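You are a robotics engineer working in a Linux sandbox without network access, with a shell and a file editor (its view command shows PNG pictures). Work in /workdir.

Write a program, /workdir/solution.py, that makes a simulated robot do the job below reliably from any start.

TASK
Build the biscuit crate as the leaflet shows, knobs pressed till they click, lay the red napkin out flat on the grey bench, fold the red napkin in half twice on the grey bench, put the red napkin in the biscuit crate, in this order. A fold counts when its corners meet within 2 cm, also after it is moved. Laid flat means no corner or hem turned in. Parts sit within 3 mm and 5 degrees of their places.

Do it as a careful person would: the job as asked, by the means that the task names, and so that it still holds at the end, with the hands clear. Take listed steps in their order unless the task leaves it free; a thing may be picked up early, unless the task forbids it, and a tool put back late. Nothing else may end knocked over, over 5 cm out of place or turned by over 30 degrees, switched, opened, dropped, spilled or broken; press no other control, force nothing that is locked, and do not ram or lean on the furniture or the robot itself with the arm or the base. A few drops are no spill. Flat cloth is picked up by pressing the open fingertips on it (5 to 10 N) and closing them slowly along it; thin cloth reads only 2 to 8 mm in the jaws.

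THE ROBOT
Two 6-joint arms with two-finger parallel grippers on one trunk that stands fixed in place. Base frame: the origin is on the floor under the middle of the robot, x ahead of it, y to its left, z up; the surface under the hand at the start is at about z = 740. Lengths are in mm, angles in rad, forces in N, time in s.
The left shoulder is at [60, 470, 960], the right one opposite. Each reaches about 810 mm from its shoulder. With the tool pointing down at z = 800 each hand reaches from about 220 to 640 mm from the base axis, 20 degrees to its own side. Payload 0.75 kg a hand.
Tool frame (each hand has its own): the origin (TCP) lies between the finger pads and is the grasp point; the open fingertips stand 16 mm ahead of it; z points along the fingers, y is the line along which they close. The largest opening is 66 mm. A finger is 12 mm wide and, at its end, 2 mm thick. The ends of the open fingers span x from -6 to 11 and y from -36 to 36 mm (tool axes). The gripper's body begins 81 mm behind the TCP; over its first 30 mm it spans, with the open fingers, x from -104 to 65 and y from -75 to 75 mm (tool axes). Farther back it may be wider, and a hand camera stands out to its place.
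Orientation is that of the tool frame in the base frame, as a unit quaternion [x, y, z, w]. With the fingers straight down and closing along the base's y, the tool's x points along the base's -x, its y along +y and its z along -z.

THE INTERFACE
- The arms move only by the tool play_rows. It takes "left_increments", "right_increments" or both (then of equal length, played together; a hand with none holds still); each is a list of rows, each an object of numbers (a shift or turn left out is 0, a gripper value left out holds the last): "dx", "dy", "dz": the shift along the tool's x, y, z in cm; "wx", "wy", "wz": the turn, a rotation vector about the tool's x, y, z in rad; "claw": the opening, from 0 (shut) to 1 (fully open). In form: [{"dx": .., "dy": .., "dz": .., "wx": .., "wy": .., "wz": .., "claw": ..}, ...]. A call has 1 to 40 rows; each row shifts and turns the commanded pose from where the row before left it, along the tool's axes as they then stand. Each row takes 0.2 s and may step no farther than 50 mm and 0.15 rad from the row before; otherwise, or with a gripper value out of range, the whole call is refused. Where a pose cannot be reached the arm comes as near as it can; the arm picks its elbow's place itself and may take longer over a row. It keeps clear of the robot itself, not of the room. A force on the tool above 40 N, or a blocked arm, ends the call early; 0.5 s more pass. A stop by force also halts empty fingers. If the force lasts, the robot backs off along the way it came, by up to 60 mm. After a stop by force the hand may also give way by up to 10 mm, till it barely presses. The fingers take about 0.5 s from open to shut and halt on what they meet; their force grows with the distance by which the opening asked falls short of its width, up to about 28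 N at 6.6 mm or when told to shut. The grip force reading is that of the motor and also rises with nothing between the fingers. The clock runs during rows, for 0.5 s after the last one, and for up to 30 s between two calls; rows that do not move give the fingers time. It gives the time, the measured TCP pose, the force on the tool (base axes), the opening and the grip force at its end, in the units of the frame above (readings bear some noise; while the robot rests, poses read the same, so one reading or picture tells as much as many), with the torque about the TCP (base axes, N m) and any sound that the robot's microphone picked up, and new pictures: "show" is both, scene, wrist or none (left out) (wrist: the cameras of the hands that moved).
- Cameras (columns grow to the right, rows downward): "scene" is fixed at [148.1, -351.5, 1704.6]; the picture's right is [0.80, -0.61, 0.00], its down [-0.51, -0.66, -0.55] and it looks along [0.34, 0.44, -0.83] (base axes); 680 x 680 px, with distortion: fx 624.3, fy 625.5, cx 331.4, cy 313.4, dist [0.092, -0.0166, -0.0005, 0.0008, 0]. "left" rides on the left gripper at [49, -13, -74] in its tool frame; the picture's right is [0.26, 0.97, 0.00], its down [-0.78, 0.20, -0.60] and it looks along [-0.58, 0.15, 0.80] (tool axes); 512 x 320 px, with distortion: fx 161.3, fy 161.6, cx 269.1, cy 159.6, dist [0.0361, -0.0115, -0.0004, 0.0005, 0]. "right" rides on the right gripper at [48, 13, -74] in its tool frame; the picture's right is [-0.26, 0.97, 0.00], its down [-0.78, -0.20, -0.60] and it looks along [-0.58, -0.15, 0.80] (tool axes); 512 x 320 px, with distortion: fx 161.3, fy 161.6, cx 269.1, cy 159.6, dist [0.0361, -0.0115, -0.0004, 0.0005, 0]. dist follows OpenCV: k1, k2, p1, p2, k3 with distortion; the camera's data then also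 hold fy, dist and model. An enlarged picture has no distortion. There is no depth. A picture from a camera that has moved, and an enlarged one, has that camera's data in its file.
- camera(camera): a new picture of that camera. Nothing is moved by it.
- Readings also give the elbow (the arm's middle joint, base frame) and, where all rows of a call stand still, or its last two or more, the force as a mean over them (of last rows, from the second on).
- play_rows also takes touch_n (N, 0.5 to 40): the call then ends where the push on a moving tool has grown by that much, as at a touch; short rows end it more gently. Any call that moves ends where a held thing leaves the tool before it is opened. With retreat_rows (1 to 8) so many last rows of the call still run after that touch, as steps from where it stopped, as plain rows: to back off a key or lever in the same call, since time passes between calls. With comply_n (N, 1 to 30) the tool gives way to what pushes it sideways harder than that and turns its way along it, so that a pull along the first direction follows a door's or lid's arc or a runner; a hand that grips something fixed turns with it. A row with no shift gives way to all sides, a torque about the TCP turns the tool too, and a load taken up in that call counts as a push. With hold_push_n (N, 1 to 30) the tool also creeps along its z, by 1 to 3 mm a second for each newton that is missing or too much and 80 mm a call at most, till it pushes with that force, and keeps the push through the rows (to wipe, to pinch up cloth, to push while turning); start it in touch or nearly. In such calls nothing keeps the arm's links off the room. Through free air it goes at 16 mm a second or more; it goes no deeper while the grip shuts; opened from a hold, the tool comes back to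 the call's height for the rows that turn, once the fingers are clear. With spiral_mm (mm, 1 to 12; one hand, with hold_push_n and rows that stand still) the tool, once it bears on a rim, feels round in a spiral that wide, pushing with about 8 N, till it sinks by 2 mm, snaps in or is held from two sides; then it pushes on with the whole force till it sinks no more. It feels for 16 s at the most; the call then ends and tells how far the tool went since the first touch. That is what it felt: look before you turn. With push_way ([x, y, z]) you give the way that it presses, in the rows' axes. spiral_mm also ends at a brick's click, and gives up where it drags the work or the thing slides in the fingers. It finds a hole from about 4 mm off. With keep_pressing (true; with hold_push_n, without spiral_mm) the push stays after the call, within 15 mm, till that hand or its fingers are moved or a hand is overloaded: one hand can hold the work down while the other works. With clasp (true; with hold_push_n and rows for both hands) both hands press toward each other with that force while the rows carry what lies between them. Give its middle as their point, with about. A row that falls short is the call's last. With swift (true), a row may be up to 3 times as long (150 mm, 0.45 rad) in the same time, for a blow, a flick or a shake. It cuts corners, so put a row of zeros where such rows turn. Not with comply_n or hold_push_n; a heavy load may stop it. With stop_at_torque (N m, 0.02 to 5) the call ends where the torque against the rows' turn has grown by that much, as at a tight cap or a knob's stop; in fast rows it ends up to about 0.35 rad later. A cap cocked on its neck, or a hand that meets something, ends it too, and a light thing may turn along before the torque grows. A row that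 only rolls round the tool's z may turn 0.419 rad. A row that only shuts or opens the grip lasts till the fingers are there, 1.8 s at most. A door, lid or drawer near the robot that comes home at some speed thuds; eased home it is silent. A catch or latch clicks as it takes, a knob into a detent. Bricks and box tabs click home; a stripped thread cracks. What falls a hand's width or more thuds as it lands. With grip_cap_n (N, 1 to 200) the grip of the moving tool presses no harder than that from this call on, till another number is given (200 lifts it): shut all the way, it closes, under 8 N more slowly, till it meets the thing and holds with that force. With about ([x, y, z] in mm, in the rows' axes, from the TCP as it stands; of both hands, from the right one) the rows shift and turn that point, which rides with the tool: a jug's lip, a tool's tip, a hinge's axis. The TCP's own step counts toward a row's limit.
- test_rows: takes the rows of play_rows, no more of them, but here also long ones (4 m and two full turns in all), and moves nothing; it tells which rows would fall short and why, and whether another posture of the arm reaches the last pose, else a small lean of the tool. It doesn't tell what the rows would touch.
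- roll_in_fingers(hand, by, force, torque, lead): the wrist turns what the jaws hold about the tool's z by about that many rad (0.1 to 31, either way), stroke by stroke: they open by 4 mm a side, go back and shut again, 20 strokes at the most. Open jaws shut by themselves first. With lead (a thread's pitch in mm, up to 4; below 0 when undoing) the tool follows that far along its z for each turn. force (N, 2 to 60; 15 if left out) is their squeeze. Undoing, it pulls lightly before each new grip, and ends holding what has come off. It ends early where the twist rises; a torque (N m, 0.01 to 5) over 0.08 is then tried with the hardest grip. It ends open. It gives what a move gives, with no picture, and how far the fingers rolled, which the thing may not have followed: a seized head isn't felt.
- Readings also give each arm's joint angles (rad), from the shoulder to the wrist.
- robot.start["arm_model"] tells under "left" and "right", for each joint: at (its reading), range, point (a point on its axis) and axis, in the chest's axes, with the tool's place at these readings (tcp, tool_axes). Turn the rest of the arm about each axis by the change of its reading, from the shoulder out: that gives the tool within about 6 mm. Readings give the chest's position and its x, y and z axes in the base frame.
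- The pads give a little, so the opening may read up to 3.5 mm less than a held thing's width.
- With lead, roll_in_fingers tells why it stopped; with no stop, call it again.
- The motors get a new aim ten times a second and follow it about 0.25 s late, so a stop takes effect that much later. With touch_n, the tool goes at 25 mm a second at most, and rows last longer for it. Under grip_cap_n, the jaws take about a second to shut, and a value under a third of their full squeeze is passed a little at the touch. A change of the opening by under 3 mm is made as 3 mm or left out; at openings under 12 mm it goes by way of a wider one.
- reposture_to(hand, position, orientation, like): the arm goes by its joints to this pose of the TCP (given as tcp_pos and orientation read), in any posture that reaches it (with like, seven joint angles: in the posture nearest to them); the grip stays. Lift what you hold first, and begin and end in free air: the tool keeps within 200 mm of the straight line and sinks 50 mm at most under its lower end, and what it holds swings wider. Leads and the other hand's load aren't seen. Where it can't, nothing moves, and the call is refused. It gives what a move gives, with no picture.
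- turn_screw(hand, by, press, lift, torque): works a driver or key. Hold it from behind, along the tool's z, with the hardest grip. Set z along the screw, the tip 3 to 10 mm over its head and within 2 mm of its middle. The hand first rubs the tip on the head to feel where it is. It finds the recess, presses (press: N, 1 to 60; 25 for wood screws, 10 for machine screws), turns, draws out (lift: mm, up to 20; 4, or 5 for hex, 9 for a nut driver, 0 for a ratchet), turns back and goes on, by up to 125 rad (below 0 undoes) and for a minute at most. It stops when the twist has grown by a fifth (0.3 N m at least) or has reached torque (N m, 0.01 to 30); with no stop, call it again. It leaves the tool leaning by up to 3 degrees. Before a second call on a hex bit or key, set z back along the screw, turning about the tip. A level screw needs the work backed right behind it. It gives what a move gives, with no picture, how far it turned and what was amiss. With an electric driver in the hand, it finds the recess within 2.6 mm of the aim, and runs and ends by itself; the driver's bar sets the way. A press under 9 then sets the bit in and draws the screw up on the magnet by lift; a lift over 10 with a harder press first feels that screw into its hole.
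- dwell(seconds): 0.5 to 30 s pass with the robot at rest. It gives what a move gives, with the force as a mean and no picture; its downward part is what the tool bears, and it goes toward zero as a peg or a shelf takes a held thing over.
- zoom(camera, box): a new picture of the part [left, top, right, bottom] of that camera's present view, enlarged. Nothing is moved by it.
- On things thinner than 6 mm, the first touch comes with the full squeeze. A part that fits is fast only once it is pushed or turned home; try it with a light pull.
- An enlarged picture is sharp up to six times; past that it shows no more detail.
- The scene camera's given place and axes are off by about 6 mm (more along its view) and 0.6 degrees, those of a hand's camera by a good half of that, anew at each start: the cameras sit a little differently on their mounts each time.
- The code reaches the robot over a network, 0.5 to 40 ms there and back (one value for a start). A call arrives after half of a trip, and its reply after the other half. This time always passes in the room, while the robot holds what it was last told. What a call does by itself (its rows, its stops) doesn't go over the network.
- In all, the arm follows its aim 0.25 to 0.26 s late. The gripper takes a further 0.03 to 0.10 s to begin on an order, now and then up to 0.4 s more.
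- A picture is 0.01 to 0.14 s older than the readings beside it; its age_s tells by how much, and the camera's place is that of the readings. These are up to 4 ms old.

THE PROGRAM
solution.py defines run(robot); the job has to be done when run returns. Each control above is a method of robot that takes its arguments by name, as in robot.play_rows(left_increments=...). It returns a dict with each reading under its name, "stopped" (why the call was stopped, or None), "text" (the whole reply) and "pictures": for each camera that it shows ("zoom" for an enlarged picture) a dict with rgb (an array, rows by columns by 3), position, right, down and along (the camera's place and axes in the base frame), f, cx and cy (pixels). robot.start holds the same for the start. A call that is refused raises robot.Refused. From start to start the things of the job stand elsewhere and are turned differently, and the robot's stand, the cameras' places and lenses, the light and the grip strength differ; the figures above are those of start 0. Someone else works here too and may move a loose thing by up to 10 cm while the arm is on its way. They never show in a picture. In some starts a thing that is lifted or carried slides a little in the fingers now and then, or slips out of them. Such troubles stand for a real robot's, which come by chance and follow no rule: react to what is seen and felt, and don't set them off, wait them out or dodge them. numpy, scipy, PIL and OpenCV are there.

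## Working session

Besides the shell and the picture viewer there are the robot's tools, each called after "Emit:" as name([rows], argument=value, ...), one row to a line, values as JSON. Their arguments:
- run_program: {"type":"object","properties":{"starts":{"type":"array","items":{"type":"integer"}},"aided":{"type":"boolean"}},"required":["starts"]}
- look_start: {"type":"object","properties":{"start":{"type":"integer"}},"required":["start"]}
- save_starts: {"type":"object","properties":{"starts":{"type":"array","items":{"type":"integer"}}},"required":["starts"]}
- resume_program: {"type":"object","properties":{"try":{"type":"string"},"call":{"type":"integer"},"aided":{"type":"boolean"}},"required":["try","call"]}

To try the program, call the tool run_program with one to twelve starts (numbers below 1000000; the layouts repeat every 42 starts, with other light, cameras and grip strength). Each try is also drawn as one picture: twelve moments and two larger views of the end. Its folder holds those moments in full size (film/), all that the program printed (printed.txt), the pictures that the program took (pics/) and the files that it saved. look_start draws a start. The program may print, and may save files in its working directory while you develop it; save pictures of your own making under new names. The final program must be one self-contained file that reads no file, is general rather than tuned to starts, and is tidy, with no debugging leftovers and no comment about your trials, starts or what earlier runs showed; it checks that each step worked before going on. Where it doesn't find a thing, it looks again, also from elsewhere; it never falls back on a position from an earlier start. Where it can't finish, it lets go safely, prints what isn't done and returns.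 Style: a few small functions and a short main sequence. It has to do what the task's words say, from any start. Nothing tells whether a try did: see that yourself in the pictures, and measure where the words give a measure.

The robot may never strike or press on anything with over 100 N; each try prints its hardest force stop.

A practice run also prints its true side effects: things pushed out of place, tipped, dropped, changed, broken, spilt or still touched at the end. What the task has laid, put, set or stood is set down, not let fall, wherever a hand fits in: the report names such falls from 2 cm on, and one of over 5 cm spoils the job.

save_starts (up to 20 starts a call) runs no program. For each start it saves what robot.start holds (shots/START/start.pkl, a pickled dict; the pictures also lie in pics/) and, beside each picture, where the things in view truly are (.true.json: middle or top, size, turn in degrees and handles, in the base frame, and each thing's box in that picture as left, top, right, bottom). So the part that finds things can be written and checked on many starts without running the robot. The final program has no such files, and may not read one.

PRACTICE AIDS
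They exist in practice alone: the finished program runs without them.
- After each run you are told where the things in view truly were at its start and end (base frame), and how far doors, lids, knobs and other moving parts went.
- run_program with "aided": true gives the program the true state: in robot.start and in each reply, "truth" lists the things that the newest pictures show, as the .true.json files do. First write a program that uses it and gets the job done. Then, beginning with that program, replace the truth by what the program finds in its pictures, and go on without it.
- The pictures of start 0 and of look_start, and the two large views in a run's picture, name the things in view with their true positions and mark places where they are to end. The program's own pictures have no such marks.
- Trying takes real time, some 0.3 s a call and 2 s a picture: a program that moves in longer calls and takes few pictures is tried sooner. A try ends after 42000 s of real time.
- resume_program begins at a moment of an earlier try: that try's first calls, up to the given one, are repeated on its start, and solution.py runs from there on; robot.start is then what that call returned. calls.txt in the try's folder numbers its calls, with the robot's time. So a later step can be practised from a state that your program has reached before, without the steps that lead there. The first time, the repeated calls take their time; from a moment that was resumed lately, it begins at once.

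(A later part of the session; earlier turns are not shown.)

```bash
cd /workdir && cat lib/l_napkin.py lib/n_flat.py
```

```text
# ---------------------------------------------------------------- seeing the napkin

SIDE, CHECK, STRIPE = 327.0, 38.5, 12.0  # the napkin's side, and the pitch and width of its pale stripes
DOT = 1.5                                # mm to a pixel of the map
MAP = np.stack(np.meshgrid(np.arange(190, 730, DOT), np.arange(-700, 380, DOT), [BENCH + 1]), -1)[:, :, 0]


def weave(u, v):
    """The dye at a point, measured from the napkin's white corner: 0 is white or off the napkin, 1 is red."""
    inside = (np.minimum(u, v) > 0) & (np.maximum(u, v) < SIDE)
    return np.float32(inside * (0.5 * (u % CHECK > STRIPE) + 0.5 * (v % CHECK > STRIPE)))


def disc(radius):
    return cv2.getStructuringElement(cv2.MORPH_ELLIPSE, (2 * int(radius / DOT) + 1,) * 2)


def sample(chart, points):
    """The values of a map at a sheet of points."""
    return cv2.remap(np.float32(chart), np.float32((points[..., :2] - MAP[0, 0, :2]) / DOT), None, cv2.INTER_LINEAR)


def patch(T, half):
    """A square sheet of points round the origin of T, one for each pixel."""
    span = np.arange(-int(half / DOT), int(half / DOT) + 1) * DOT
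    return apply(T, np.stack(np.meshgrid(span, span, [0]), -1)[:, :, 0])


def unlike(dye, free, pattern, weights):
    """For each place of a pattern on a map, how much they differ where the view is free, and how much of the view is free."""
    over = lambda chart, kernel: cv2.filter2D(np.float32(chart), -1, np.float32(kernel), borderType=cv2.BORDER_CONSTANT)
    seen = np.maximum(over(free, weights), 1e-3)
    squares = over(free * dye ** 2, weights) - 2 * over(free * dye, weights * pattern) + over(free, weights * pattern ** 2)
    return np.sqrt(np.maximum(squares, 0) / seen), seen / weights.sum()


class Look:
    """The bench as it would look from straight above: its dye, where the view is free, and where the napkin is."""

    def __init__(self, things, picture, eye, floor=0.0, forearm=()):
        at = np.float32(picture.project(MAP + floor * Z, eye) - 0.5)
        flat = lambda image: cv2.remap(np.float32(image), at, None, cv2.INTER_LINEAR)
        hidden = (paint(things, lambda p: picture.project(p, eye), eye, tuple(picture.size)) >= 0) | (picture.likeness("robot") > 0.5)
        for point in forearm:
            radius = 26 * picture.f / max(apply(inv(eye), point)[2], 50)
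            hidden |= cv2.circle(np.zeros(hidden.shape, np.uint8), picture.project(point, eye).astype(int).tolist(), int(radius), 1, -1) > 0
        self.free = flat(~ndimage.binary_dilation(ndimage.binary_opening(hidden, iterations=2), iterations=3)) > 0.99
        self.dye = flat(picture.likeness("pink") + picture.likeness("red")) * self.free / 2
        cloth = (self.dye > 0.25) & (cv2.dilate(np.uint8(self.dye > 0.75), disc(14)) > 0)
        labels = ndimage.label(cv2.morphologyEx(np.uint8(cloth), cv2.MORPH_CLOSE, disc(9)))[0]
        self.mask = ndimage.binary_fill_holes(labels == 1 + np.argmax(np.bincount(labels.ravel(), minlength=2)[1:]))
        self.points = MAP[self.mask]
        self.area = len(self.points) * DOT ** 2
        self.whole = self.area > 0.1 * SIDE ** 2 and np.sum(cv2.dilate(np.uint8(self.mask), disc(6)) & ~self.free) < 0.004 * len(self.points)
        self.picture, self.eye = picture, eye #D

    def outline(self):
        pixels = max(cv2.findContours(np.uint8(self.mask), cv2.RETR_EXTERNAL, cv2.CHAIN_APPROX_NONE)[0], key=len)[:, 0]
        return ndimage.gaussian_filter1d(MAP[pixels[:, 1], pixels[:, 0]], 2, axis=0, mode="wrap")

    def rim(self):
        """Places all round the outline, each with the heading into the cloth and how well the stripes run with the outline there."""
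        outline, places = self.outline(), []
        for point, way in list(zip(outline, np.roll(outline, -14, axis=0) - np.roll(outline, 14, axis=0)))[::8]:
            inward = max(heading(way) + 90, heading(way) - 90, key=lambda h: sample(self.mask, patch(frame(point + 9 * level(h)), 6)).sum())
            dye = sample(self.dye, patch(frame(point + 27 * level(inward), turn(Z, inward)), 26))
            places.append((point, inward, (dye.mean(0).var() + dye.mean(1).var()) / (dye.var() + 1e-3)))
        return places

    def corners(self):
        """The napkin's own corners that lie open on the bench, the clearest first: how unlike the pattern each is,
        and its pose (x and y along its hems)."""
        window = tuple(slice(s.start, s.stop, 2) for s in ndimage.find_objects(cv2.dilate(np.uint8(self.mask), disc(45)))[0])
        trials = []
        for number, angle in itertools.product(range(4), range(0, 360, 4)):
            local = patch(frame(R=turn(Z, -angle)), 58)
            depth = local[..., :2].min(-1)
            weights = (depth > -13) * ramp(np.linalg.norm(local, axis=-1), 58, 30)
            uv = (local - [SIDE / 2, SIDE / 2, 0]) @ turn(Z, 90 * number).T + SIDE / 2
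            pattern = cv2.GaussianBlur(weave(uv[..., 0], uv[..., 1]), (0, 0), 1.2)
            differs, seen = unlike(self.dye[window], self.free[window], pattern[::2, ::2], weights[::2, ::2])
            trials.append(np.where(seen > 0.85, differs, 1))
        least, which = np.min(trials, axis=0), np.argmin(trials, axis=0)
        best = (least < 0.2) & (least == ndimage.minimum_filter(least, int(30 / DOT)))
        found = [(float(d), frame(p, turn(Z, 4 * (k % 90)))) for d, p, k in zip(least[best], MAP[window][best], which[best])]
        return sorted(found, key=lambda corner: corner[0])

    def squares(self, least=0.55):
        """The middles of the red squares, of which at least so much is to be seen."""
        _, _, stats, middles = cv2.connectedComponentsWithStats(np.uint8(self.mask & (self.dye > 0.75)), connectivity=4)
        share = stats[:, 4] * (DOT / (CHECK - STRIPE)) ** 2
        return MAP[0, 0, :2] + DOT * middles[(share > least) & (share < 1.45)]

    def edge(self, point, inward):
        """Where the napkin begins along a line through a point; None if it does not begin near there."""
        steps = np.arange(-36, 37.0)
        line_up = apply(frame(point, turn(Z, inward)), np.stack(np.meshgrid(steps, np.arange(-13, 14), [0]), -1)[:, :, 0])
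        cloth = (2 * (sample(self.dye, line_up).mean(0) > 0.2) - 1) * (sample(self.free, line_up).mean(0) > 0.5)
        at = np.argmin(np.cumsum(cloth))
        if 8 <= at < len(steps) - 9 and cloth[at - 8:at].mean() < -0.5 < 0.5 < cloth[at + 1:at + 9].mean():
            return point + (steps[at] + 0.5) * level(inward)

    def box(self):
        """The four corners of the napkin as it lies: near right, far right, far left, near left."""
        points = np.c_[cv2.boxPoints(cv2.minAreaRect(np.float32(self.points[:, :2]))), [BENCH + 1] * 4]
        return self.trued(points[[np.argmax(points @ level(wrap(heading(points[1] - points[0]), 90) + a)) for a in (-135, -45, 45, 135)]])

    def trued(self, points):
        """Four rough corners, each moved on to the edges next to it where these are to be seen."""
        corners = points.copy()
        for i, side in itertools.product(range(4), (-1, 1)):
            along, across = (unit(points[(i + k) % 4] - points[i]) for k in (side, -side))
            found = self.edge(points[i] + 30 * along + 8 * across, heading(across))
            corners[i] += 0 if found is None else (found - points[i]) @ across * across
        return corners


def grid_of(places):
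    """Numbers the middles of red squares by row and column, from 0. Also gives the grid's two steps."""
    steps = (places[:, None] - places).reshape(-1, 2) @ [1, 1j]
    axes = turn(Z, np.degrees(np.angle((steps[np.abs(np.abs(steps) - CHECK) < 5] ** 4).sum())) / 4)[:2, :2]
    checks = places @ axes / CHECK
    numbers = np.round(checks - np.angle(np.exp(2j * np.pi * checks).sum(0)) / (2 * np.pi))
    return numbers - numbers.min(0), CHECK * axes.T


def lies_flat(look):
    """Whether all the napkin's squares are to be seen, in rows of their full length, with no corner or hem missing round them."""
    places = look.squares()
    log('   squares', len(places), 'area', look.area / SIDE ** 2)
    if len(places) != 64:
        return False
    numbers, steps = grid_of(places)
    if np.any(numbers.max(0) != 7) or len(np.unique(numbers, axis=0)) < 64:
        return False
    rows, bends = places[np.lexsort(numbers.T)].reshape(8, 8, 2), places - numbers @ steps
    shortest = np.linalg.norm([rows[0] - rows[-1], rows[:, 0] - rows[:, -1]], axis=-1).min()

    def spread(checks):
        weights = np.exp(-2.5 * np.linalg.norm(checks[..., None, :] - numbers, axis=-1))
        return checks @ steps + weights @ bends / weights.sum(-1, keepdims=True)

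    uv = np.stack(np.meshgrid(*[np.arange(-9, SIDE + 9, DOT)] * 2, indexing="ij"), -1)
    pattern, checks = weave(uv[..., 0], uv[..., 1]), (uv - (CHECK + STRIPE) / 2) / CHECK
    sheets = [sample(look.dye, spread(np.where(flips, 7 - checks, checks))) for flips in itertools.product((0, 1), repeat=2)]
    dye = min(sheets, key=lambda sheet: np.abs(sheet - pattern).mean())
    missing = cv2.distanceTransform(np.uint8((dye < 0.15) & (cv2.blur(pattern, (3, 3)) > 0.2)), cv2.DIST_L2, 5).max() * DOT
    log('   flat: ripple', float(np.ptp(bends, axis=0).max()), 'missing', float(missing), 'short', float(7 * CHECK - shortest))
    return missing < 4.4 and shortest > 7 * CHECK - 7


def look_with(cell, arm, middle, half, floor=0.0):
    """A look at a square of the bench with a hand's camera, or with the scene camera."""
    picture, eye = cell.views([np.r_[middle[:2], BENCH] + block([-half, half], [-half, half], [0])], [arm] if arm else [], not arm)[0]
    things = [thing for thing in cell.things if thing is not cell.base or not floor]
    look = Look(things, picture, eye.T, floor, () if arm else cell.right.bones(cell.right.joints)[1])
    draw_look(look, middle, half)
    return look


def look_over(cell, arm, spot, half=190, floor=0.0):
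    """A look from above with a free hand."""
    target = np.r_[spot[:2], BENCH]
    distance, steepest = (400, 88) if floor else (140 + half, 75)
    poses = [aimed(arm, target, distance, heading(arm.shoulder - target), elevation) for elevation in (steepest, 65, 55, 45)]
    arm.swing(next((T for T in poses if arm.posture(T) is not None), poses[-1]))
    arm.grip(OPENING, 1)
    return look_with(cell, arm, target, half, floor)


def find_napkin(cell, near=(455, 0), half=360):
    """Looks for the napkin with the scene camera, and with the hands' cameras where that does not show all of it."""
    cell.room_over = relief(cell.things)
    clear_view(cell, near)
    looks = [look_with(cell, None, near, half)]
    for spot in ((480, -250), (620, -400), (470, 80)):
        park(*cell.arms)
        if looks[-1].whole:
            return looks[-1]
        spot = looks[-1].points.mean(0) if looks[-1].area > 0.04 * SIDE ** 2 else spot
        looks.append(look_over(cell, cell.left if spot[1] > -120 else cell.right, spot, 260))
    park(*cell.arms)
    look = max(looks, key=lambda look: look.area)
    if look.area < 0.1 * SIDE ** 2:
        raise Failed("the napkin is not to be seen")
    return look


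# ---------------------------------------------------------------- laying the napkin flat

MIDDLE = np.array([450, 0, BENCH + 1])   # where the napkin is laid out and folded
SPAN = SIDE - 2 * DEPTH + 2              # how far apart the hands are when they hold the two ends of a hem


def by_corner(T):
    """The places on a corner's two hems where it can be taken, each with the heading into the cloth."""
    return [(apply(T, (DEPTH - 1) * hem), heading(T[:3, :3] @ inward)) for hem, inward in ((X, Y), (Y, X))]


def hardship(cell, arm, hem, inners=(1, -1)):
    return footing(cell, arm, hem[0] + (DEPTH / 2 - 7) * level(hem[1]), hem[1], DEPTH + 16, inners)[0]


def take_best(cell, offers, depth=DEPTH):
    """Of offers (cost, arm, place on the napkin's edge), takes the one that is easiest. Gives the arm, or None."""
    offers = sorted(((cost + cell.chance.uniform(0, 0.7) + 5 * sum(np.linalg.norm(hem[0] - spot) < 25 for spot in cell.missed), arm, hem)
                     for cost, arm, hem in offers), key=lambda offer: offer[0])
    rated = [(cost + hardship(cell, arm, hem), arm, hem) for cost, arm, hem in offers[:24]]
    cost, arm, hem = min(rated, key=lambda offer: offer[0], default=(np.inf, None, None))
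    log('take best', cost, arm and arm.side, hem)
    if cost < 9:
        taken = scoop(cell, {arm: hem}, depth) and got_hold(arm)
        cell.missed = [] if taken else cell.missed[-3:] + [hem[0]]
        return arm if taken else None


def corner_offers(corners, arms):
    return [(50 * max(differs - 0.13, 0), arm, hem) for differs, T in corners for hem in by_corner(T) for arm in arms]


def rim_offers(look, arms, away_from):
    """Places on the napkin's outline: the cheapest are those on a hem, far from a given point."""
    rim = look.rim()
    far = np.array([np.linalg.norm(point - away_from) for point, _, _ in rim])
    return [(4.5 - 2 * hemlike + (far.max() - d) / 30, arm, (point, inward)) for (point, inward, hemlike), d in zip(rim, far) for arm in arms]


def side_offers(look, tail, arm):
    """Places on the outline of the trailed napkin, about a third of a hem's length from its end."""
    for point, inward, hemlike in look.rim():
        far = np.linalg.norm(point - tail)
        if 80 < far < 150:
            yield abs(far - 112) / 25 + 4 * (1 - hemlike), arm, (point, inward)


def trail(arm, start, end, twist=0.0):
    """Lifts the napkin till it hangs free from one hand, and lowers it on a slope from one place to another,
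    so that its lowest corner lies open behind."""
    start, end, now = np.r_[start, BENCH], np.r_[end, BENCH], stance_of(arm)
    x, y, facing = min(now[0], 590), now[1], now[5] + 90 * arm.inner
    stops = [x, max(y, -400), BENCH + 200], [x, max(y, -380), BENCH + 445], [x, max(y, min(start[1], -190)), BENCH + 445]
    stances = [holding(arm, stop, facing) for stop in stops]
    arm.inner, inward = -side_of(arm), heading(start - end) + twist
    glide({arm: stances + [holding(arm, start + 445 * Z, inward)]}, 22, 5)
    nap(arm.robot, 'hung')
    glide({arm: [holding(arm, start + k * (end - start) + up * Z, inward) for k, up in ((0.25, 385), (0.6, 270), (1, 120))]})


def put_aside(cell):
    """Sees to it that the napkin is out of the crate's way, at the far right of the bench."""
    for _ in range(8):
        look = find_napkin(cell, (480, -270))
        nap(cell.robot, 'aside')
        log('in lane', np.sum(look.points[:, 0] < 535) * DOT ** 2, look.area)
        if np.sum(look.points[:, 0] < 535) * DOT ** 2 < 300:
            return
        arm = take_best(cell, corner_offers(look.corners(), [cell.right]) + rim_offers(look, [cell.right], look.points.mean(0)))
        if arm:
            trail(arm, (632, -215), (640, -410))
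            let_go(arm)
    raise Failed("the napkin is in the crate's way")


def abreast(cell):
    """How each hand's inner finger has to point for the hands to stand side by side without twisting what they hold."""
    turned = wrap(90 - heading(stance_of(cell.left) - stance_of(cell.right)))
    return {arm: np.clip(stance_of(arm)[5] + turned + 44 * side_of(arm), -146, 146) - 44 * side_of(arm) + 90 * arm.inner for arm in cell.arms}


def hands_apart(cell):
    return np.linalg.norm((stance_of(cell.left) - stance_of(cell.right))[:3])


def draw_out(cell, span, unsure=None):
    """Hangs the napkin from both hands in front of the bench, and draws it on to the bench over the edge, which wipes it open.
    A hand that may have either hem of its corner is turned toward the other hand."""
    inwards = {arm: -75 * side_of(arm) if arm is unsure else inward for arm, inward in abreast(cell).items()}
    route = lambda *stops: {arm: [holding(arm, [x, side_of(arm) * span / 2, BENCH + up], inward) for x, up in stops] for arm, inward in inwards.items()}
    log('lay out', span, [round(wrap(v)) for v in inwards.values()])
    back_off(cell.arms, 130)
    glide(route((380, 345), (210, 345)), 24, 2)
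    nap(cell.robot, 'hang2')
    glide(route((210, 150), (260, 80)), 18)
    glide(route((400, 45), (540, 34), (602, 24)))


def lay_out(cell, span=SPAN, unsure=None):
    draw_out(cell, span, unsure)
    roll_out(cell.arms, 0, 24, 32)


def by_the_tail(cell, other):
    """With the hem beside the opposite corner in the other hand, the napkin hangs with a neighbouring corner lowest.
    Drawn out, it shows that corner, and the other hand takes it. False if no corner lies open there."""
    log('span')
    draw_out(cell, min(hands_apart(cell) + 8, 300))
    nap(cell.robot, 'tri')
    let_go(other)
    for _ in range(2):
        look = look_over(cell, other, (400, 0))
        apex = look.points[np.argmin(look.points[:, 0])]
        near = [(differs, T) for differs, T in look.corners() if T[0, 3] < min(apex[0] + 45, 450)]
        log('apex', apex, [(round(d, 2), T[:2, 3].round()) for d, T in near])
        if take_best(cell, corner_offers(near, [other]) + (rim_offers(look, [other], apex + 400 * X) if apex[0] < 410 else [])):
            return True
    return False


def next_corner(cell, holder):
    """With one corner in a hand, trails the napkin over the bench and gets a neighbouring corner into the other hand.
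    Where the first hand turns out to hold no corner, the other takes over by the trailing end. Gives the hand that was first, or None."""
    for _ in range(7):
        other, side = cell.other(holder), side_of(holder)
        park(other)
        trail(holder, (320, -150 * side), (575, 205 * side), cell.chance.uniform(-40, 40))
        nap(cell.robot, 'kite')
        look, head = look_over(cell, other, (420, -20 * side), 210), stance_of(holder)[:3] * [1, 1, 0] + BENCH * Z
        if look.area < 0.1 * SIDE ** 2 or np.linalg.norm(look.points - head, axis=1).min() > 130:
            break
        tail = look.points[np.argmax((look.points - head) @ [-0.6, -0.8 * side, 0])]
        length, corners = np.linalg.norm(tail - head), [(c, np.linalg.norm(c[1][:3, 3] - head)) for c in look.corners()]
        flanks = [c for c, far in corners if c[0] < 0.165 and 170 < far < min(length - 70, 275)]
        log('KITE', length, tail, [(round(c[0], 2), round(far)) for c, far in corners], 'flanks', len(flanks), 'hems', 1)
        if length <= 335:
            offers = corner_offers([c for c, far in corners if far > 170], [other]) + rim_offers(look, [other], head + 100 * Z)
            if not any(take_best(cell, offers) for _ in range(2)):
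                break
            let_go(holder)
            holder = other
        elif take_best(cell, corner_offers(flanks, [other])) or take_best(cell, side_offers(look, tail, other)) and by_the_tail(cell, other):
            return holder
    let_go(holder)


def pluck_up(cell, look):
    """Pinches the napkin somewhere well inside its outline. Gives the arm, or None."""
    inside = MAP[cv2.erode(np.uint8(look.mask), disc(22)) > 0]
    spot = cell.chance.choice(inside if len(inside) else look.points)
    arm = cell.left if spot[1] > 0 else cell.right
    return arm if pluck(cell, arm, spot) and got_hold(arm) else None


def hem_hold(cell, arm, inner, look, corners, end, toward, inward):
    """Where a hand takes a hem by one end: next to a corner that lies open, or else well away from it.
    Gives a cost, whether it is next to the corner, and the place."""
    outline = look.outline()
    ways = [(4.0, False, (outline[np.argmin(np.linalg.norm(outline - end - 80 * unit(toward - end), axis=1))], inward))]
    for differs, T in corners:
        if np.linalg.norm(T[:3, 3] - end) < 50 and abs(wrap(heading(T[:, 0]) - inward, 90)) < 25:
            ways += [(25 * max(differs - 0.12, 0) + abs(wrap(hold[1] - inward)) / 90, True, hold) for hold in by_corner(T)]
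    return min(((cost + hardship(cell, arm, hold, [inner]), at_corner, hold) for cost, at_corner, hold in ways), key=lambda way: way[0])


def lay_anew(cell, look):
    """Takes a napkin that lies fairly open by its near or its far hem, and lays it out again."""
    box, corners, offers = look.box(), look.corners(), []
    for ends, inners in itertools.product((box[[3, 0]], box[[2, 1]]), ((-1, 1), (1, 1), (-1, -1))):
        inward = heading(box.mean(0) - ends.mean(0))
        costs, at_corners, holds = zip(*(hem_hold(cell, arm, inner, look, corners, *pair, inward)
                                         for arm, inner, pair in zip(cell.arms, inners, (ends, ends[::-1]))))
        if np.linalg.norm(holds[0][0] - holds[1][0]) > (218 if sum(inners) else 166):
            offers.append((sum(costs) + cell.chance.uniform(0, 2), all(at_corners), holds, inners))
    cost, by_corners, holds, inners = min(offers, key=lambda offer: offer[0], default=(np.inf, False, None, None))
    log('take hem', cost, by_corners, holds, inners, [round(o[0], 1) for o in offers], [(round(d, 2), T[:2, 3].round()) for d, T in corners])
    if cost < 16 and scoop(cell, dict(zip(cell.arms, holds)), inners=dict(zip(cell.arms, inners))) and got_hold(*cell.arms):
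        lay_out(cell, SPAN if by_corners else hands_apart(cell) + 6)


def open_up(cell, look):
    """Gets two neighbouring corners of a crumpled or folded napkin into the hands, and lays it out."""
    holder = take_best(cell, corner_offers(look.corners(), cell.arms) + rim_offers(look, cell.arms, look.points.mean(0)))
    holder = holder or pluck_up(cell, look)
    holder = holder and next_corner(cell, holder)
    if holder:
        lay_out(cell, unsure=holder)


def in_place(corners):
    """Whether the napkin lies about square to the robot, where both hands can take it by the middle."""
    return np.all(np.abs(corners.mean(0) - MIDDLE)[:2] < 40) and abs(heading(corners[1] - corners[0])) < 14


def smooth(cell, corners):
    """Strokes the corners of the open napkin down, two at a time."""
    for pair in (corners[[3, 0]], corners[[2, 1]]):
        stances = {}
        for arm, corner in zip(cell.arms, pair):
            _, stance, arm.inner = footing(cell, arm, corner, heading(corners.mean(0) - corner), 0)
            stances.update({} if stance is None else {arm: stance})
        if stances:
            stroke(stances)


def lay_flat(cell):
    """Works on the napkin, however it lies, till it is flat. Gives its corners."""
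    near = (520, -150)
    while cell.has_time():
        look, near = find_napkin(cell, near), MIDDLE
        nap(cell.robot, 'round')
        if len(look.squares()) > 61 and in_place(look.box()):
            lies_flat(look) #D
            smooth(cell, look.box())
            look = find_napkin(cell, MIDDLE)
            nap(cell.robot, 'smooth')
            if lies_flat(look) and in_place(look.box()):
                checkpoint(cell, 'flat')
                return look.box()
        cell.layings = (cell.layings + 1) % 6 if look.area > 0.62 * SIDE ** 2 else 0
        (lay_anew if cell.layings else open_up)(cell, look)
    raise Failed("the napkin is not laid flat")
```

```bash
cd /workdir && cat lib/dev.py exp/w3.py exp/full.py; cat tmp/d_all.py 2>/dev/null || cat exp/d_all.py; cat tmp/rel.py tmp/pt.py; ls exp tmp
```

```text
import time, pickle, os
np.set_printoptions(precision=1, suppress=True, linewidth=200)
LOG = open('log.txt', 'w')
CLOCK = [0.0, 0]; SEEN = {}
def log(*a):
    print('%4.0f #%d' % tuple(CLOCK), *['%.2f' % x if isinstance(x, float) else x for x in a], file=LOG); LOG.flush()
class Spy:
    def __init__(s, robot): s.r = robot; s.start = robot.start; s.Refused = robot.Refused
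    def __getattr__(s, n):
        f = getattr(s.r, n)
        def g(**k):
            CLOCK[1] += 1
            r = f(**k)
            if 'clock' in r: CLOCK[0] = r['clock']
            if P.get('jaws') and 'left_width' in r: log('      jaws', n, {a: b for a, b in k.items() if 'incr' not in a and n == 'play_rows'}, [np.round([row['claw'] * 66 for row in v if 'claw' in row][-2:], 1).tolist() for a, v in k.items() if 'incr' in a], r['left_width'], r['left_grasp_force'], '|', r['right_width'], r['right_grasp_force'])
            for name in {t['name'] for t in r.get('truth', [])}:
                for c in [np.array(t['centre']) for t in r['truth'] if t['name'] == name and 'centre' in t and 'napkin' not in name]:
                    old = SEEN.setdefault(name, [])
                    if all(np.linalg.norm(c - o) > 12 for o in old):
                        old.append(c)
                        if c[2] < 800 and CLOCK[1] > 8: log('   TRUTH', name, c)
            if r.get('stopped'): log('   STOP', n, r['stopped'][:150])
            for l in r.get('text', '').split('\n'):
                if 'out of reach' in l: log('   SHORT', l[:200])
            for l in r.get('text', '').split('\n'):
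                if 'sound' in l or 'hear' in l: log('   SOUND', l[:150])
            return r
        return g
def rep(a, tag=''):
    g = gap(a.goal, a.pose)
    log(tag, a.side[0], 'p', a.pose[:3, 3], 'err', g[:3], np.degrees(g[3:]), 'F', a.force, 'w', a.width)
def truths(robot, cam='scene'):
    return robot.camera(camera=cam).get('truth', [])
def truth(robot, name, cam='scene'):
    return [t for t in truths(robot, cam) if t['name'] == name]
def true_frame(t,z=740,dyaw=90):
    return frame([*t['centre'][:2],z],turn(Z,t['yaw']+dyaw))
def deg(g): return np.r_[g[:3], np.degrees(g[3:])]
def draw(name, views, things, others=()):
    ims=[]
    for pic, eye in views:
        im = pic.rgb.copy()
        for t in things:
            pts,px,n,free=visible_edges(t,list(things)+[o for o in others if o not in things],pic,eye.T,False)
            for p,f in zip(px,free):
                x,y=p.astype(int); im[y:y+2,x:x+2]=(0,255,255) if f else (0,0,255)
        k=400/im.shape[0]
        ims.append(cv2.resize(im,None,fx=k,fy=k,interpolation=cv2.INTER_AREA if k<1 else cv2.INTER_CUBIC))
    cv2.imwrite('v%04d_%s.jpg' % (CLOCK[1], name), np.hstack(ims)[..., ::-1])
def checkpoint(cell, name):
    import copy
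    r = cell.robot
    for o in (cell, cell.scene, *cell.arms, *[a.camera for a in cell.arms]): o.robot = None
    shapes = {id(globals()[n]): n for n in ('BASE', 'RAIL', 'RED', 'CREAM', 'GREEN', 'KNOB', 'RACK')}
    state = dict(call=CLOCK[1], scene_eye=cell.scene_eye, things=[(t.T, shapes[id(t.shape)], cell.built.get(t)) for t in cell.things],
                 arms=[{k: v for k, v in a.__dict__.items() if k not in ('camera', 'robot', 'holding')} for a in cell.arms], start=r.start)
    for o in (cell, cell.scene, *cell.arms, *[a.camera for a in cell.arms]): o.robot = r
    pickle.dump(state, open('%s%d.pkl' % (name, CLOCK[1]), 'wb')); log('CHECKPOINT', name)
def restore(robot, path, call=None):
    state = pickle.load(open(path, 'rb')); now = robot.start
    robot.start = state['start']; CLOCK[1] = call or state['call']
    cell = Cell(robot); cell.scene_eye = state['scene_eye']
    for a, d in zip(cell.arms, state['arms']): a.__dict__.update(d)
    if call:
        now = robot.dwell(seconds=0.5)
        for a in cell.arms:
            a.read(now); a.goal, a.q, a.aim, a.at, a.trim = a.pose, a.joints, a.told(a.joints), a.joints, np.zeros(6)
    for T, n, place in state['things']:
        t = Guess(T, globals()[n]); cell.things.append(t)
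        if place is not None: cell.built[t] = place
        if n == 'BASE': cell.base = t
        if n == 'RACK': cell.rack = t
    return cell
def draw_look(look, middle, half, name='look', marks=()):
    h = half * 1.15; n = 330 if half > 120 else 200
    xs = middle[0] + np.linspace(h, -h, n); ys = middle[1] + np.linspace(h, -h, n)
    P = np.stack(np.broadcast_arrays(xs[:, None], ys[None, :], 741.), -1)
    im = cv2.remap(look.picture.rgb, (look.picture.project(P, look.eye) - 0.5).astype(np.float32), None, cv2.INTER_LINEAR)
    px = lambda p: (int((middle[1] + h - p[1]) * (n - 1) / (2 * h)), int((middle[0] + h - p[0]) * (n - 1) / (2 * h)))
    for T in marks:
        if np.ndim(T) == 1: cv2.circle(im, px(T), 3, (0, 0, 255), 1)
        else:
            for d in (X, Y): cv2.line(im, px(T[:3, 3]), px(apply(T, 30 * d)), (0, 0, 255), 1)
    cv2.imwrite(('v%04d_%s.jpg' if half > 120 or PEEK[0] else 'h%04d_%s.jpg') % (CLOCK[1], name), im[..., ::-1])
    p = look.picture
    if not marks: pickle.dump(dict(rgb=p.rgb, f=p.f, centre=p.centre, eye=look.eye, white=p.white, middle=middle, half=half), open('v%04d_%s.pkl' % (CLOCK[1], name), 'wb'))
def snap(arm, at, tag, half=55):
    pic = arm.camera.shoot(arm.camera.box_round(np.asarray(at) + block([-half, half], [-half, half], [0, 25]), arm.eye(arm.joints), 0))
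    cv2.imwrite('p%04d_%s.jpg' % (CLOCK[1], tag), pic.rgb[..., ::-1])
ORACLE = [None]
def gaps(robot, tag, layers=0, cam='scene'):
    t = nap(robot, tag, cam); ORACLE[0] = None
    if t:
        C = np.array(t['own_corners'])
        g = [round(float(np.linalg.norm(C[i] - C[j]))) for i, j in ((0, 1), (0, 2), (0, 3), (1, 2), (1, 3), (2, 3))]
        log('      gaps', tag, g)
        if layers > 1 and P.get('oracle'): ORACLE[0] = (sorted(g)[1] if layers == 2 else max(g)) <= P['oracle']
def nap(robot, tag='', cam='scene'):
    if 'truth' not in robot.start: return
    r = robot.camera(camera=cam)
    if tag in ('hang2', 'end') or tag[:1] == '!': cv2.imwrite('v%04d_s_%s.jpg' % (CLOCK[1], tag), np.asarray(r['pictures'][cam]['rgb'])[..., ::-1])
    for t in r.get('truth', []):
        if 'napkin' in t['name']:
            log('   NAP', tag, np.array(t['own_corners']).astype(int).tolist(), t['lies_open'], t['top_z']); return t
PEEK = [False]; P = {}
def peek(arms, tag, half=40):
    if PEEK[0]:
        for a in arms: snap(a, stance_of(a)[:3] - 8 * Z, tag + a.side[0], half); rep(a, '    ' + tag)
def next_params():
    import json
    todo = json.load(open('/workdir/tmp/params.json')); json.dump(todo[1:], open('/workdir/tmp/params.json', 'w'))
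    P.update(todo[0]); log('PARAMS', todo[0])
def zoomed(cell, at, tag, half=200):
    pic = cell.scene.shoot(cell.scene.box_round(np.asarray(at) + block([-half, half], [-half, half], [0]), cell.scene_eye, 0))
    cv2.imwrite('p%04d_%s.jpg' % (CLOCK[1], tag), pic.rgb[..., ::-1])
def trace(cell, tag):
    F = cell.base.T @ frame(FLOOR * Z, turn(Z, 45)); arm = cell.right
    t = nap(cell.robot, tag, 'left')
    if t: log('TRACE', apply(inv(F), (arm.pose @ TIPS)[:3, 3]).round(), apply(inv(F), np.array(t['own_corners']))[[3, 0, 1, 2]].round().astype(int).tolist())
    if PEEK[0]: snap(cell.left, apply(F, [60, 0, 60]), tag, 130)


def run(robot):
    robot = Spy(robot); next_params()
    cell = restore(robot, '/workdir/runs/' + P['from'], P.get('call')); L, R = cell.arms
    cell.room_over = relief(cell.things)
    try:
        exec(open("/workdir/exp/" + P["do"]).read(), {**globals(), **locals()})
    except Failed as e:
        log('FAILED', e); print('FAILED', e)


PATIENCE = 1900.0; P['oracle'] = 24; PEEK[0] = False
_build, _peek = build_crate, peek
def build_crate(cell):
    P['way'] = 'AB'[int(sum(cell.robot.start['left_tcp_pos']) * 10) % 2]
    try: _build(cell)
    except (Failed, cell.robot.Refused) as e:
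        log('BUILD FAILED', e); print('BUILD FAILED', e); free_hands(cell)
_fold = fold
def fold(cell, layers):
    PEEK[0] = True
    try: _fold(cell, layers)
    finally: PEEK[0] = False
_put = put_in
def put_in(cell):
    PEEK[0] = True; P['way'] = 'A' if P['way'] == 'B' else 'B'; log('WAY', P['way'])
    try: _put(cell)
    finally: PEEK[0] = False
    log('STOWED'); print('stowed', CLOCK)
    if CLOCK[0] < PATIENCE - 400: raise Failed('once more')
PEEK[0] = True
stow_napkin(cell); log('STOWED')
import re,numpy as np,sys,glob,os
np.set_printoptions(precision=0,suppress=True,linewidth=200)
for d in sys.argv[1:] or [max(glob.glob('runs/*/'),key=os.path.getmtime)]:
  print(d)
  for l in open(d+'/log.txt'):
    m=re.search(r'NAP (\w+) (\[\[.*\]\])',l)
    if m and m.group(1) not in ('way',):
        C=np.array(eval(m.group(2)),float)
        A=np.array([[1,-1,0],[1,1,0],[0,0,2**.5]])/2**.5
        print(m.group(1).ljust(8), C[3], [ (A@(C[i]-C[3])).round().astype(int).tolist() for i in (0,1,2)], round(max(np.linalg.norm(a-b) for a in C for b in C)))
    elif re.search('TRACE|SCOOPED|clamp|JAM|FAILED|NEAT|PINCHED|STOP|straddle',l): print(l.rstrip()[:110])
import re,glob,numpy as np,sys
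np.set_printoptions(precision=0,suppress=True,linewidth=200)
for d in sys.argv[1:]:
    L=open(d+'/log.txt').read().split('\n')
    for i,l in enumerate(L):
        if 'NAP apex' in l:
            get=lambda tag,rng:next((np.array(eval(re.search(r'(\[\[.*\]\])',L[j]).group(1))) for j in rng if 0<=j<len(L) and 'NAP '+tag in L[j]),None)
            a=get('laid2',range(i,i-40,-1)); s=get('scooped',range(i,i-12,-1)); o=get('out',range(i,i+16))
            txt=lambda tag:next((L[j][11:].strip() for j in range(i,i-25,-1) if tag in L[j]),'')
            if a is None or o is None or s is None: continue
            near=np.argsort(a[:,0])[:2]; far=np.argsort(a[:,0])[2:]
            near=near[np.argsort(a[near,2])]; far=far[np.argsort(a[far,2])]
            par=re.search(r"PARAMS (.*)",L[0]); 
            print(d[5:],l[:10],'b-t before',a[near[0]]-a[near[1]],'held',s[near[0]]-s[near[1]],'end: 2nd',o[far[1]]-o[far[0]],'3rd',o[near[1]]-o[far[0]],'top',o[near[0]]-o[far[0]],'max',round(max(np.linalg.norm(p-q) for p in o for q in o)), '|',txt('straddle')[8:],txt('clamp'), (re.sub(r"'(from|call|do|oracle)': [^,]*,?",'',par.group(1)) if par else ''))
exp:
asm.py
cl.py
cl2.py
cloth.py
d_all.py
d_away.py
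d_b.py
d_c.py
d_close.py
d_e.py
d_f2.py
d_in.py
d_k.py
d_m.py
d_p1.py
d_p2.py
d_s.py
d_sc.py
d_w.py
e1.py
e10.py
e2.py
e3.py
e4.py
e5.py
e6.py
e7.py
e8.py
e9.py
f1.py
f2.py
fp.py
fs.py
ft.py
full.py
g1.py
n1.py
n10.py
n11.py
n12.py
n13.py
n14.py
n2.py
n3.py
n4.py
n5.py
n6.py
n7.py
n8.py
n9.py
prelude.py
r1.py
r2.py
r3.py
r4.py
s1.py
s2.py
s3.py
s4.py
s5.py
s6.py
s7.py
s8.py
t1.py
u0.py
u1.py
u2.py
u3.py
u4.py
u5.py
v1.py
w1.py
w2.py
w3.py
wr.py
x_f0.py
x_f1.py
x_f2.py
x_iron.py
z.py
z1.py
z2.py
z3.py
zz.py

tmp:
a.png
c2.py
c29.py
ed.py
f1.py
f2.py
f3.py
fake9.py
final.py
l.txt
lays.py
lk9.py
load9.py
log.txt
m.jpg
m1.jpg
m1.png
m2.jpg
m2.png
mode
o_fold_corner.py
o_fold_scoop.py
params.json
prof.py
pt.py
rel.py
self.pkl
t.py
t1.py
t2.py
t3.py
t4.py
t5.py
t6.py
t7.py
wb.py
x
```

```bash
cd /workdir && sed -n 1,110p lib_v14/o_fold.py; grep -n "def nip" -A14 lib_v14/m_hold.py; for d in runs/101_*; do echo $d; grep -E "PINCHED|gaps" $d/log.txt | cut -c1-130 | head -24; done | head -150
```

```text
# ---------------------------------------------------------------- folding the napkin and putting it in

STRIP_AT = frame(MIDDLE + 15 * Y, turn(Z, -90))     # x points from the crease to the hems
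CRATE_ASIDE = frame([378, -402, BENCH], turn(Z, -3))


def neat(look, layers):
    """Whether the napkin lies as one rectangle of the size that so many layers make, with the squares of its top layer in their rows."""
    corners, places = look.box(), look.squares(0.42)
    excess = np.sort(np.linalg.norm(corners - np.roll(corners, 1, axis=0), axis=1)) - SIDE / np.array([2, 2, layers / 2, layers / 2])
    numbers, steps = grid_of(places)
    bends = places - numbers @ steps
    regular = len(np.unique(numbers[np.linalg.norm(bends - np.median(bends, axis=0), axis=1) < 9], axis=0))
    log('NEAT', layers, excess, 'squares', len(places), 'regular', regular, np.sort(np.linalg.norm(bends - np.median(bends, axis=0), axis=1))[-6:])
    if ORACLE[0] is not None: return ORACLE[0] #D
    return regular >= 64 / layers - 2 and np.all(excess > -12) and np.all(excess < [14, 16, 20, 26])


def laid_corners(cell, layers):
    """The corners of the napkin, which has to lie flat or neatly folded."""
    look = find_napkin(cell, (450, 0), 290)
    gaps(cell.robot, 'laid%d' % layers, layers)
    if not (neat(look, layers) if layers > 1 else lies_flat(look)):
        raise Failed("the napkin is not neatly folded")
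    return look.box()


def pinch_middle(cell, corners, layers):
    """Pinches up a ridge across the middle of the napkin, with a hand at each end of it."""
    ends, opening = np.array([corners[2:].mean(0), corners[:2].mean(0)]), P.get('opening', 44)
    across = unit(ends[0] - ends[1])
    ends = ends + P.get('dx', 0) * X #D
    inward, stances = heading(across) - 90, {}
    for arm, end in zip(cell.arms, ends):
        inner, leans = side_of(arm) * (3 - 2 * layers), -side_of(arm) * np.arange(0.2 * layers - 0.1, 0.65, 0.1)
        _, stances[arm], arm.inner = footing(cell, arm, end - P.get('inset', 20) * side_of(arm) * across, inward, opening, [inner], leans)
        if stances[arm] is None:
            raise Failed("the napkin is out of reach")
        swing_over(arm, posed(stances[arm]), HOVER)
    nip(stances, opening, 2 * layers)
    gaps(cell.robot, 'pinched')
    peek(stances, 'up')
    return got_hold(*stances)


def lay_double(cell, layers):
    """Lifts the ridge till both halves hang side by side, and draws them down on to the bench toward the robot."""
    starts = {arm: stance_of(arm) for arm in cell.arms}
    span = np.linalg.norm(np.subtract(*starts.values())[:2])
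    lean = lambda arm, k: tipped(side_of(arm) * Y, 0.2 * layers - 0.1) + tipped(-X, k * P.get('lean', 0.5 if layers == 1 else 0.12))
    route = lambda *stops: {arm: [holding(arm, [x, side_of(arm) * span / 2, BENCH + up], 0, lean(arm, k)) for x, up, k in stops] for arm in starts}
    glide({arm: [moved(start, 140 * Z)] for arm, start in starts.items()}, 12, 0)
    glide(route((560, 190, 0)), 14, 4)
    gaps(cell.robot, 'hung')
    glide(route((545, 150, 0), (490, 110, 0.3), (430, 55, 0.7), (385, 26, 1), (350, 17, 1)), 10, 2)
    gaps(cell.robot, 'down')
    peek(cell.arms, 'down')
    glide({arm: [moved(stance_of(arm), [-8, 0, 3])] for arm in cell.arms}, 3, 2, 24, grip_cap_n=200)
    glide({arm: [moved(stance_of(arm), [-22, 0, 18]), moved(stance_of(arm), [-22, 0, 90])] for arm in cell.arms}, 10)
    gaps(cell.robot, 'out')


def fold_over(cell, corners):
    """Takes the near end of the once folded napkin with both hands, and lays it on the far end. False if the hands get no hold."""
    inward, inset = heading(corners[1:3].mean(0) - corners.mean(0)), P.get('side', 26) * unit(corners[3] - corners[0])
    ends = {cell.left: corners[[3, 2]] - inset, cell.right: corners[:2] + inset}
    if not scoop(cell, {arm: (end[0], inward) for arm, end in ends.items()}, P.get('depth', DEPTH), 2, {arm: -side_of(arm) for arm in ends},
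                 {arm: -side_of(arm) * np.arange(0.3, 0.65, 0.1) for arm in ends}) or not got_hold(*ends):
        return False
    gaps(cell.robot, 'scooped')
    route = lambda *stops: {arm: [holding(arm, far + along * level(inward) + up * Z, inward, tipped(side_of(arm) * Y, 0.3)) for along, up in stops]
                            for arm, (_, far) in ends.items()}
    glide(route((-290, 50), (-235, 95), (-165, 115)), 10)
    gaps(cell.robot, 'apex')
    peek(ends, 'apex', 90)
    glide(route((-100, 80), (-50, 35), (-P.get('short', 30), 20)), 10, 2)
    gaps(cell.robot, 'down')
    peek(ends, 'down')
    roll_out(cell.arms, inward, 24, 32)
    gaps(cell.robot, 'out')
    return True


def turn_strip(cell, corners):
    """Turns the once folded napkin on the bench till one of its ends is toward the robot and its hems are on the right."""
    sides = corners - np.roll(corners, 1, axis=0)
    start = frame(corners.mean(0), turn(Z, wrap(heading(max(sides, key=np.linalg.norm)) + 135, 180) - 45))
    poses = [nudged(start, k * gap(start, STRIP_AT)) @ np.diag([1, 1 + 0.02 * k, 1, 1]) for k in np.linspace(0, 1, 10)]
    slide({arm: [eased(arm, np.r_[apply(T, spot)[:2], BENCH + 3, tipped(side_of(arm) * Y, 0.28), yaw + heading(T[:, 0])]) for T in poses]
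           for arm, spot, yaw in ((cell.left, (0, 110, 0), 90), (cell.right, (-30, -120, 0), 45))})


def fold(cell, layers):
    for _ in range(5):
        corners = laid_corners(cell, layers)
        if layers == 2 and not (in_place(corners) and np.linalg.norm(corners[3] - corners[0]) < 0.7 * SIDE):
            turn_strip(cell, corners)
        elif layers == 2 and not P.get('ridge'):
            if fold_over(cell, corners):
                return
        elif pinch_middle(cell, corners, layers):
            return lay_double(cell, layers)
    raise Failed("the napkin is not folded")


def take_folded(cell):
    """Takes the folded napkin by the place where its four corners meet, having drawn it to where the hand can stand upright there."""
    arm = cell.right
195:def nip(stances, opening, layers):
196-    """Presses the open fingertips on the cloth and shuts them slowly, so that a ridge rises between them."""
197-    come_near(stances, opening)
198-    touch(stances)
199-    bear(stances, 6 if layers < 4 else P.get('press', 15))
200-    [rep(arm, '  pressed') for arm in stances] #D
201-    for width in np.arange(opening - 4, 12, -4):
202-        set_jaws(stances, width)
203-    gaps(next(iter(stances)).robot, 'gathered')
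204-    clamp(stances, GRIPS[layers] if layers < 4 else P.get('shut', 0))
205-    w = [arm.width for arm in stances] #D
206-    lift_off(stances, 30, grip_cap_n=2 + 3 * layers)
207-    log('  PINCHED', w, [arm.width for arm in stances], [arm.squeeze for arm in stances])
208-
209-
runs/101_start13
 903 #701       gaps laid1 [322, 475, 331, 327, 457, 338]
 926 #712   PINCHED [2.6, 2.3] [2.6, 2.3] [2.4, 1.1]
 926 #713       gaps pinched [329, 448, 291, 285, 432, 337]
 932 #718       gaps hung [327, 337, 15, 34, 322, 331]
 939 #720       gaps down [332, 341, 3, 17, 329, 338]
 944 #725       gaps out [332, 341, 4, 17, 329, 338]
 948 #729       gaps laid2 [332, 341, 4, 17, 329, 338]
 976 #743       gaps laid2 [329, 336, 3, 16, 327, 334]
1003 #756   PINCHED [2.6, 2.6] [4.3, 2.6] [2.7, 1.0]
1003 #757       gaps pinched [285, 301, 20, 21, 300, 316]
1012 #764       gaps hung [53, 105, 93, 70, 70, 28]
1019 #766       gaps down [42, 79, 103, 44, 80, 42]
1023 #771       gaps out [42, 79, 103, 44, 80, 42]
1028 #775       gaps laid4 [42, 79, 103, 44, 80, 42]
runs/101_start16
1511 #1019       gaps laid1 [331, 466, 328, 331, 464, 327]
1532 #1030   PINCHED [2.7, 2.7] [2.7, 2.7] [0.9, 0.5]
1532 #1031       gaps pinched [330, 431, 262, 292, 432, 332]
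1538 #1036       gaps hung [331, 337, 38, 6, 318, 324]
1545 #1038       gaps down [335, 343, 24, 8, 325, 333]
1550 #1043       gaps out [335, 343, 24, 8, 325, 332]
1558 #1049       gaps laid2 [335, 343, 24, 8, 325, 332]
1591 #1065       gaps laid2 [332, 340, 21, 9, 322, 330]
1610 #1076   PINCHED [3.6, 2.7] [3.6, 2.5] [4.5, 1.2]
1610 #1077       gaps pinched [317, 309, 28, 11, 299, 291]
1616 #1082       gaps hung [69, 136, 124, 107, 102, 14]
1623 #1084       gaps down [81, 109, 104, 151, 150, 7]
1628 #1089       gaps out [81, 109, 104, 152, 150, 7]
1637 #1095       gaps laid4 [81, 109, 104, 152, 150, 7]
1820 #1190       gaps laid1 [318, 468, 331, 334, 462, 332]
1839 #1201   PINCHED [2.9, 2.7] [2.7, 2.5] [0.9, 0.9]
1839 #1202       gaps pinched [332, 439, 271, 290, 431, 332]
1845 #1207       gaps hung [333, 342, 18, 10, 318, 328]
1852 #1209       gaps down [335, 344, 18, 10, 323, 332]
1857 #1214       gaps out [333, 343, 17, 11, 322, 332]
1865 #1220       gaps laid2 [333, 343, 17, 11, 322, 332]
1898 #1236       gaps laid2 [333, 341, 16, 10, 322, 331]
1919 #1248   PINCHED [3.4, 3.4] [3.4, 3.2] [0.1, 0.3]
1919 #1249       gaps pinched [294, 310, 10, 17, 304, 320]
runs/101_start18
1146 #835       gaps laid1 [330, 470, 315, 330, 443, 318]
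1166 #846   PINCHED [2.7, 2.5] [2.5, 2.5] [0.6, 1.1]
1166 #847       gaps pinched [291, 445, 321, 329, 414, 273]
1172 #852       gaps hung [12, 334, 317, 322, 305, 29]
1179 #854       gaps down [8, 338, 322, 330, 314, 31]
1184 #859       gaps out [7, 337, 321, 330, 314, 30]
1192 #865       gaps laid2 [7, 337, 321, 330, 314, 30]
1427 #979       gaps laid1 [306, 468, 326, 318, 437, 332]
1446 #990   PINCHED [2.5, 2.5] [2.5, 2.5] [1.0, 0.9]
1446 #991       gaps pinched [320, 448, 290, 271, 411, 332]
1452 #996       gaps hung [309, 331, 17, 47, 300, 320]
1460 #998       gaps down [325, 339, 9, 20, 318, 332]
1464 #1003       gaps out [325, 339, 9, 20, 318, 332]
1472 #1009       gaps laid2 [325, 339, 9, 20, 318, 332]
1505 #1025       gaps laid2 [322, 337, 9, 21, 315, 330]
1526 #1036   PINCHED [3.4, 3.8] [3.4, 3.6] [8.9, 0.0]
1526 #1037       gaps pinched [279, 301, 13, 24, 285, 306]
1538 #1047       gaps laid2 [280, 301, 12, 24, 285, 306]
1561 #1059   PINCHED [3.8, 3.8] [3.6, 2.5] [3.1, 32.8]
1561 #1060       gaps pinched [243, 266, 22, 26, 252, 276]
1567 #1065       gaps hung [69, 42, 33, 46, 60, 28]
1575 #1067       gaps down [36, 22, 26, 40, 39, 27]
1579 #1072       gaps out [35, 21, 26, 40, 39, 27]
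1589 #1078       gaps laid4 [35, 21, 26, 40, 39, 27]
runs/101_start2
1197 #920       gaps laid1 [334, 472, 333, 331, 460, 320]
1230 #932   PINCHED [2.6, 3.5] [2.4, 2.6] [1.4, 0.8]
1230 #933       gaps pinched [335, 445, 288, 290, 437, 331]
1236 #938       gaps hung [335, 336, 18, 5, 329, 330]
1244 #940       gaps down [337, 339, 4, 4, 333, 335]
1248 #945       gaps out [337, 339, 4, 4, 333, 335]
1255 #951       gaps laid2 [337, 339, 4, 4, 333, 335]
1286 #967       gaps laid2 [335, 338, 3, 4, 332, 335]
1308 #978   PINCHED [2.4, 2.4] [2.4, 2.4] [30.1, 0.5]
1308 #979       gaps pinched [287, 302, 17, 18, 300, 314]
1314 #984       gaps hung [8, 93, 87, 93, 90, 51]
1321 #986       gaps down [4, 102, 75, 103, 77, 56]
1326 #991       gaps out [5, 103, 75, 104, 78, 56]
1334 #997       gaps laid4 [5, 103, 75, 104, 78, 56]
1675 #1174       gaps laid1 [336, 473, 328, 329, 464, 332]
1692 #1191       gaps laid1 [336, 473, 328, 329, 464, 332]
1708 #1208       gaps laid1 [336, 473, 328, 329, 464, 332]
1724 #1225       gaps laid1 [336, 473, 328, 329, 464, 332]
1740 #1242       gaps laid1 [336, 473, 328, 329, 464, 332]
1756 #1259       gaps laid1 [336, 473, 328, 329, 464, 332]
1785 #1271   PINCHED [2.4, 3.3] [2.4, 2.9] [3.6, 0.7]
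1785 #1272       gaps pinched [291, 443, 329, 332, 436, 287]
1791 #1277       gaps hung [6, 336, 327, 330, 321, 12]
1798 #1279       gaps down [4, 335, 331, 332, 328, 9]
runs/101_start22
1313 #928       gaps laid1 [326, 468, 331, 329, 463, 329]
1334 #939   PINCHED [2.4, 2.2] [2.5, 2.2] [1.5, 1.2]
1334 #940       gaps pinched [326, 439, 286, 287, 432, 330]
1340 #945       gaps hung [326, 332, 5, 14, 321, 327]
1347 #947       gaps down [331, 337, 5, 13, 326, 332]
1351 #952       gaps out [330, 336, 5, 13, 325, 331]
1359 #958       gaps laid2 [330, 336, 5, 13, 325, 331]
1390 #974       gaps laid2 [327, 333, 4, 13, 323, 329]
1419 #988   PINCHED [4.1, 3.5] [5.0, 3.2] [3.9, 3.3]
1419 #989       gaps pinched [286, 292, 1, 12, 287, 293]
1432 #998       gaps hung [33, 33, 10, 12, 30, 26]
1440 #1001       gaps down [13, 5, 2, 16, 14, 4]
1445 #1006       gaps out [13, 5, 3, 15, 13, 4]
1453 #1012       gaps laid4 [13, 5, 3, 15, 13, 4]
1478 #1027       gaps scooped [11, 7, 2, 17, 12, 5]
1485 #1029       gaps hang [11, 7, 2, 18, 13, 5]
1505 #1035       gaps laid [10, 7, 2, 17, 12, 5]
1511 #1042       gaps in [19, 6, 7, 21, 13, 12]
runs/101_start26
runs/101_start29
 666 #592   PINCHED [9.4] [12.6] [6.8]
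 949 #727       gaps laid1 [331, 466, 330, 319, 455, 322]
 970 #738   PINCHED [2.4, 2.8] [2.4, 2.4] [1.2, 1.3]
 970 #739       gaps pinched [263, 433, 330, 326, 422, 287]
 976 #744       gaps hung [53, 339, 327, 321, 310, 12]
 983 #746       gaps down [30, 347, 333, 329, 315, 14]
 988 #751       gaps out [30, 346, 333, 328, 315, 13]
 992 #755       gaps laid2 [30, 346, 333, 328, 315, 13]
1460 #977       gaps laid1 [328, 468, 331, 334, 467, 329]
1481 #988   PINCHED [2.4, 2.6] [2.4, 2.4] [1.8, 1.0]
1481 #989       gaps pinched [327, 438, 284, 289, 437, 334]
1487 #994       gaps hung [317, 327, 10, 15, 322, 332]
1494 #996       gaps down [315, 332, 6, 23, 319, 336]
1499 #1001       gaps out [315, 331, 6, 22, 319, 335]
1502 #1005       gaps laid2 [315, 331, 6, 22, 319, 335]
1530 #1019       gaps laid2 [313, 329, 5, 22, 318, 333]
1551 #1031   PINCHED [2.4, 3.4] [2.6, 3.4] [33.0, 1.1]
1551 #1032       gaps pinched [273, 286, 4, 21, 273, 286]
1557 #1037       gaps hung [27, 30, 27, 17, 47, 47]
1564 #1039       gaps down [11, 10, 22, 21, 20, 25]
1569 #1044       gaps out [10, 11, 22, 21, 20, 25]
1574 #1048       gaps laid4 [10, 11, 22, 21, 20, 25]
1890 #1208       gaps laid1 [327, 470, 330, 320, 458, 334]
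1912 #1219   PINCHED [2.6, 2.2] [2.4, 2.2] [1.7, 1.6]
runs/101_start34
runs/101_start38
runs/101_start4
 756 #659   PINCHED [3.8] [3.8] [6.9]
1489 #1044       gaps laid1 [316, 471, 331, 315, 445, 333]
1509 #1056   PINCHED [2.3, 2.5] [2.3, 2.5] [3.0, 1.3]
1509 #1057       gaps pinched [321, 442, 288, 271, 416, 331]
1515 #1062       gaps hung [315, 333, 18, 46, 311, 327]
1522 #1064       gaps down [324, 338, 5, 27, 319, 333]
1527 #1069       gaps out [324, 337, 6, 26, 319, 332]
1534 #1075       gaps laid2 [324, 337, 6, 26, 319, 332]
1861 #1253       gaps laid1 [329, 466, 310, 329, 440, 313]
1881 #1264   PINCHED [2.5, 2.5] [2.5, 2.5] [1.1, 1.3]
1881 #1265       gaps pinched [287, 443, 316, 334, 412, 270]
1888 #1270       gaps hung [19, 334, 310, 331, 309, 44]
```

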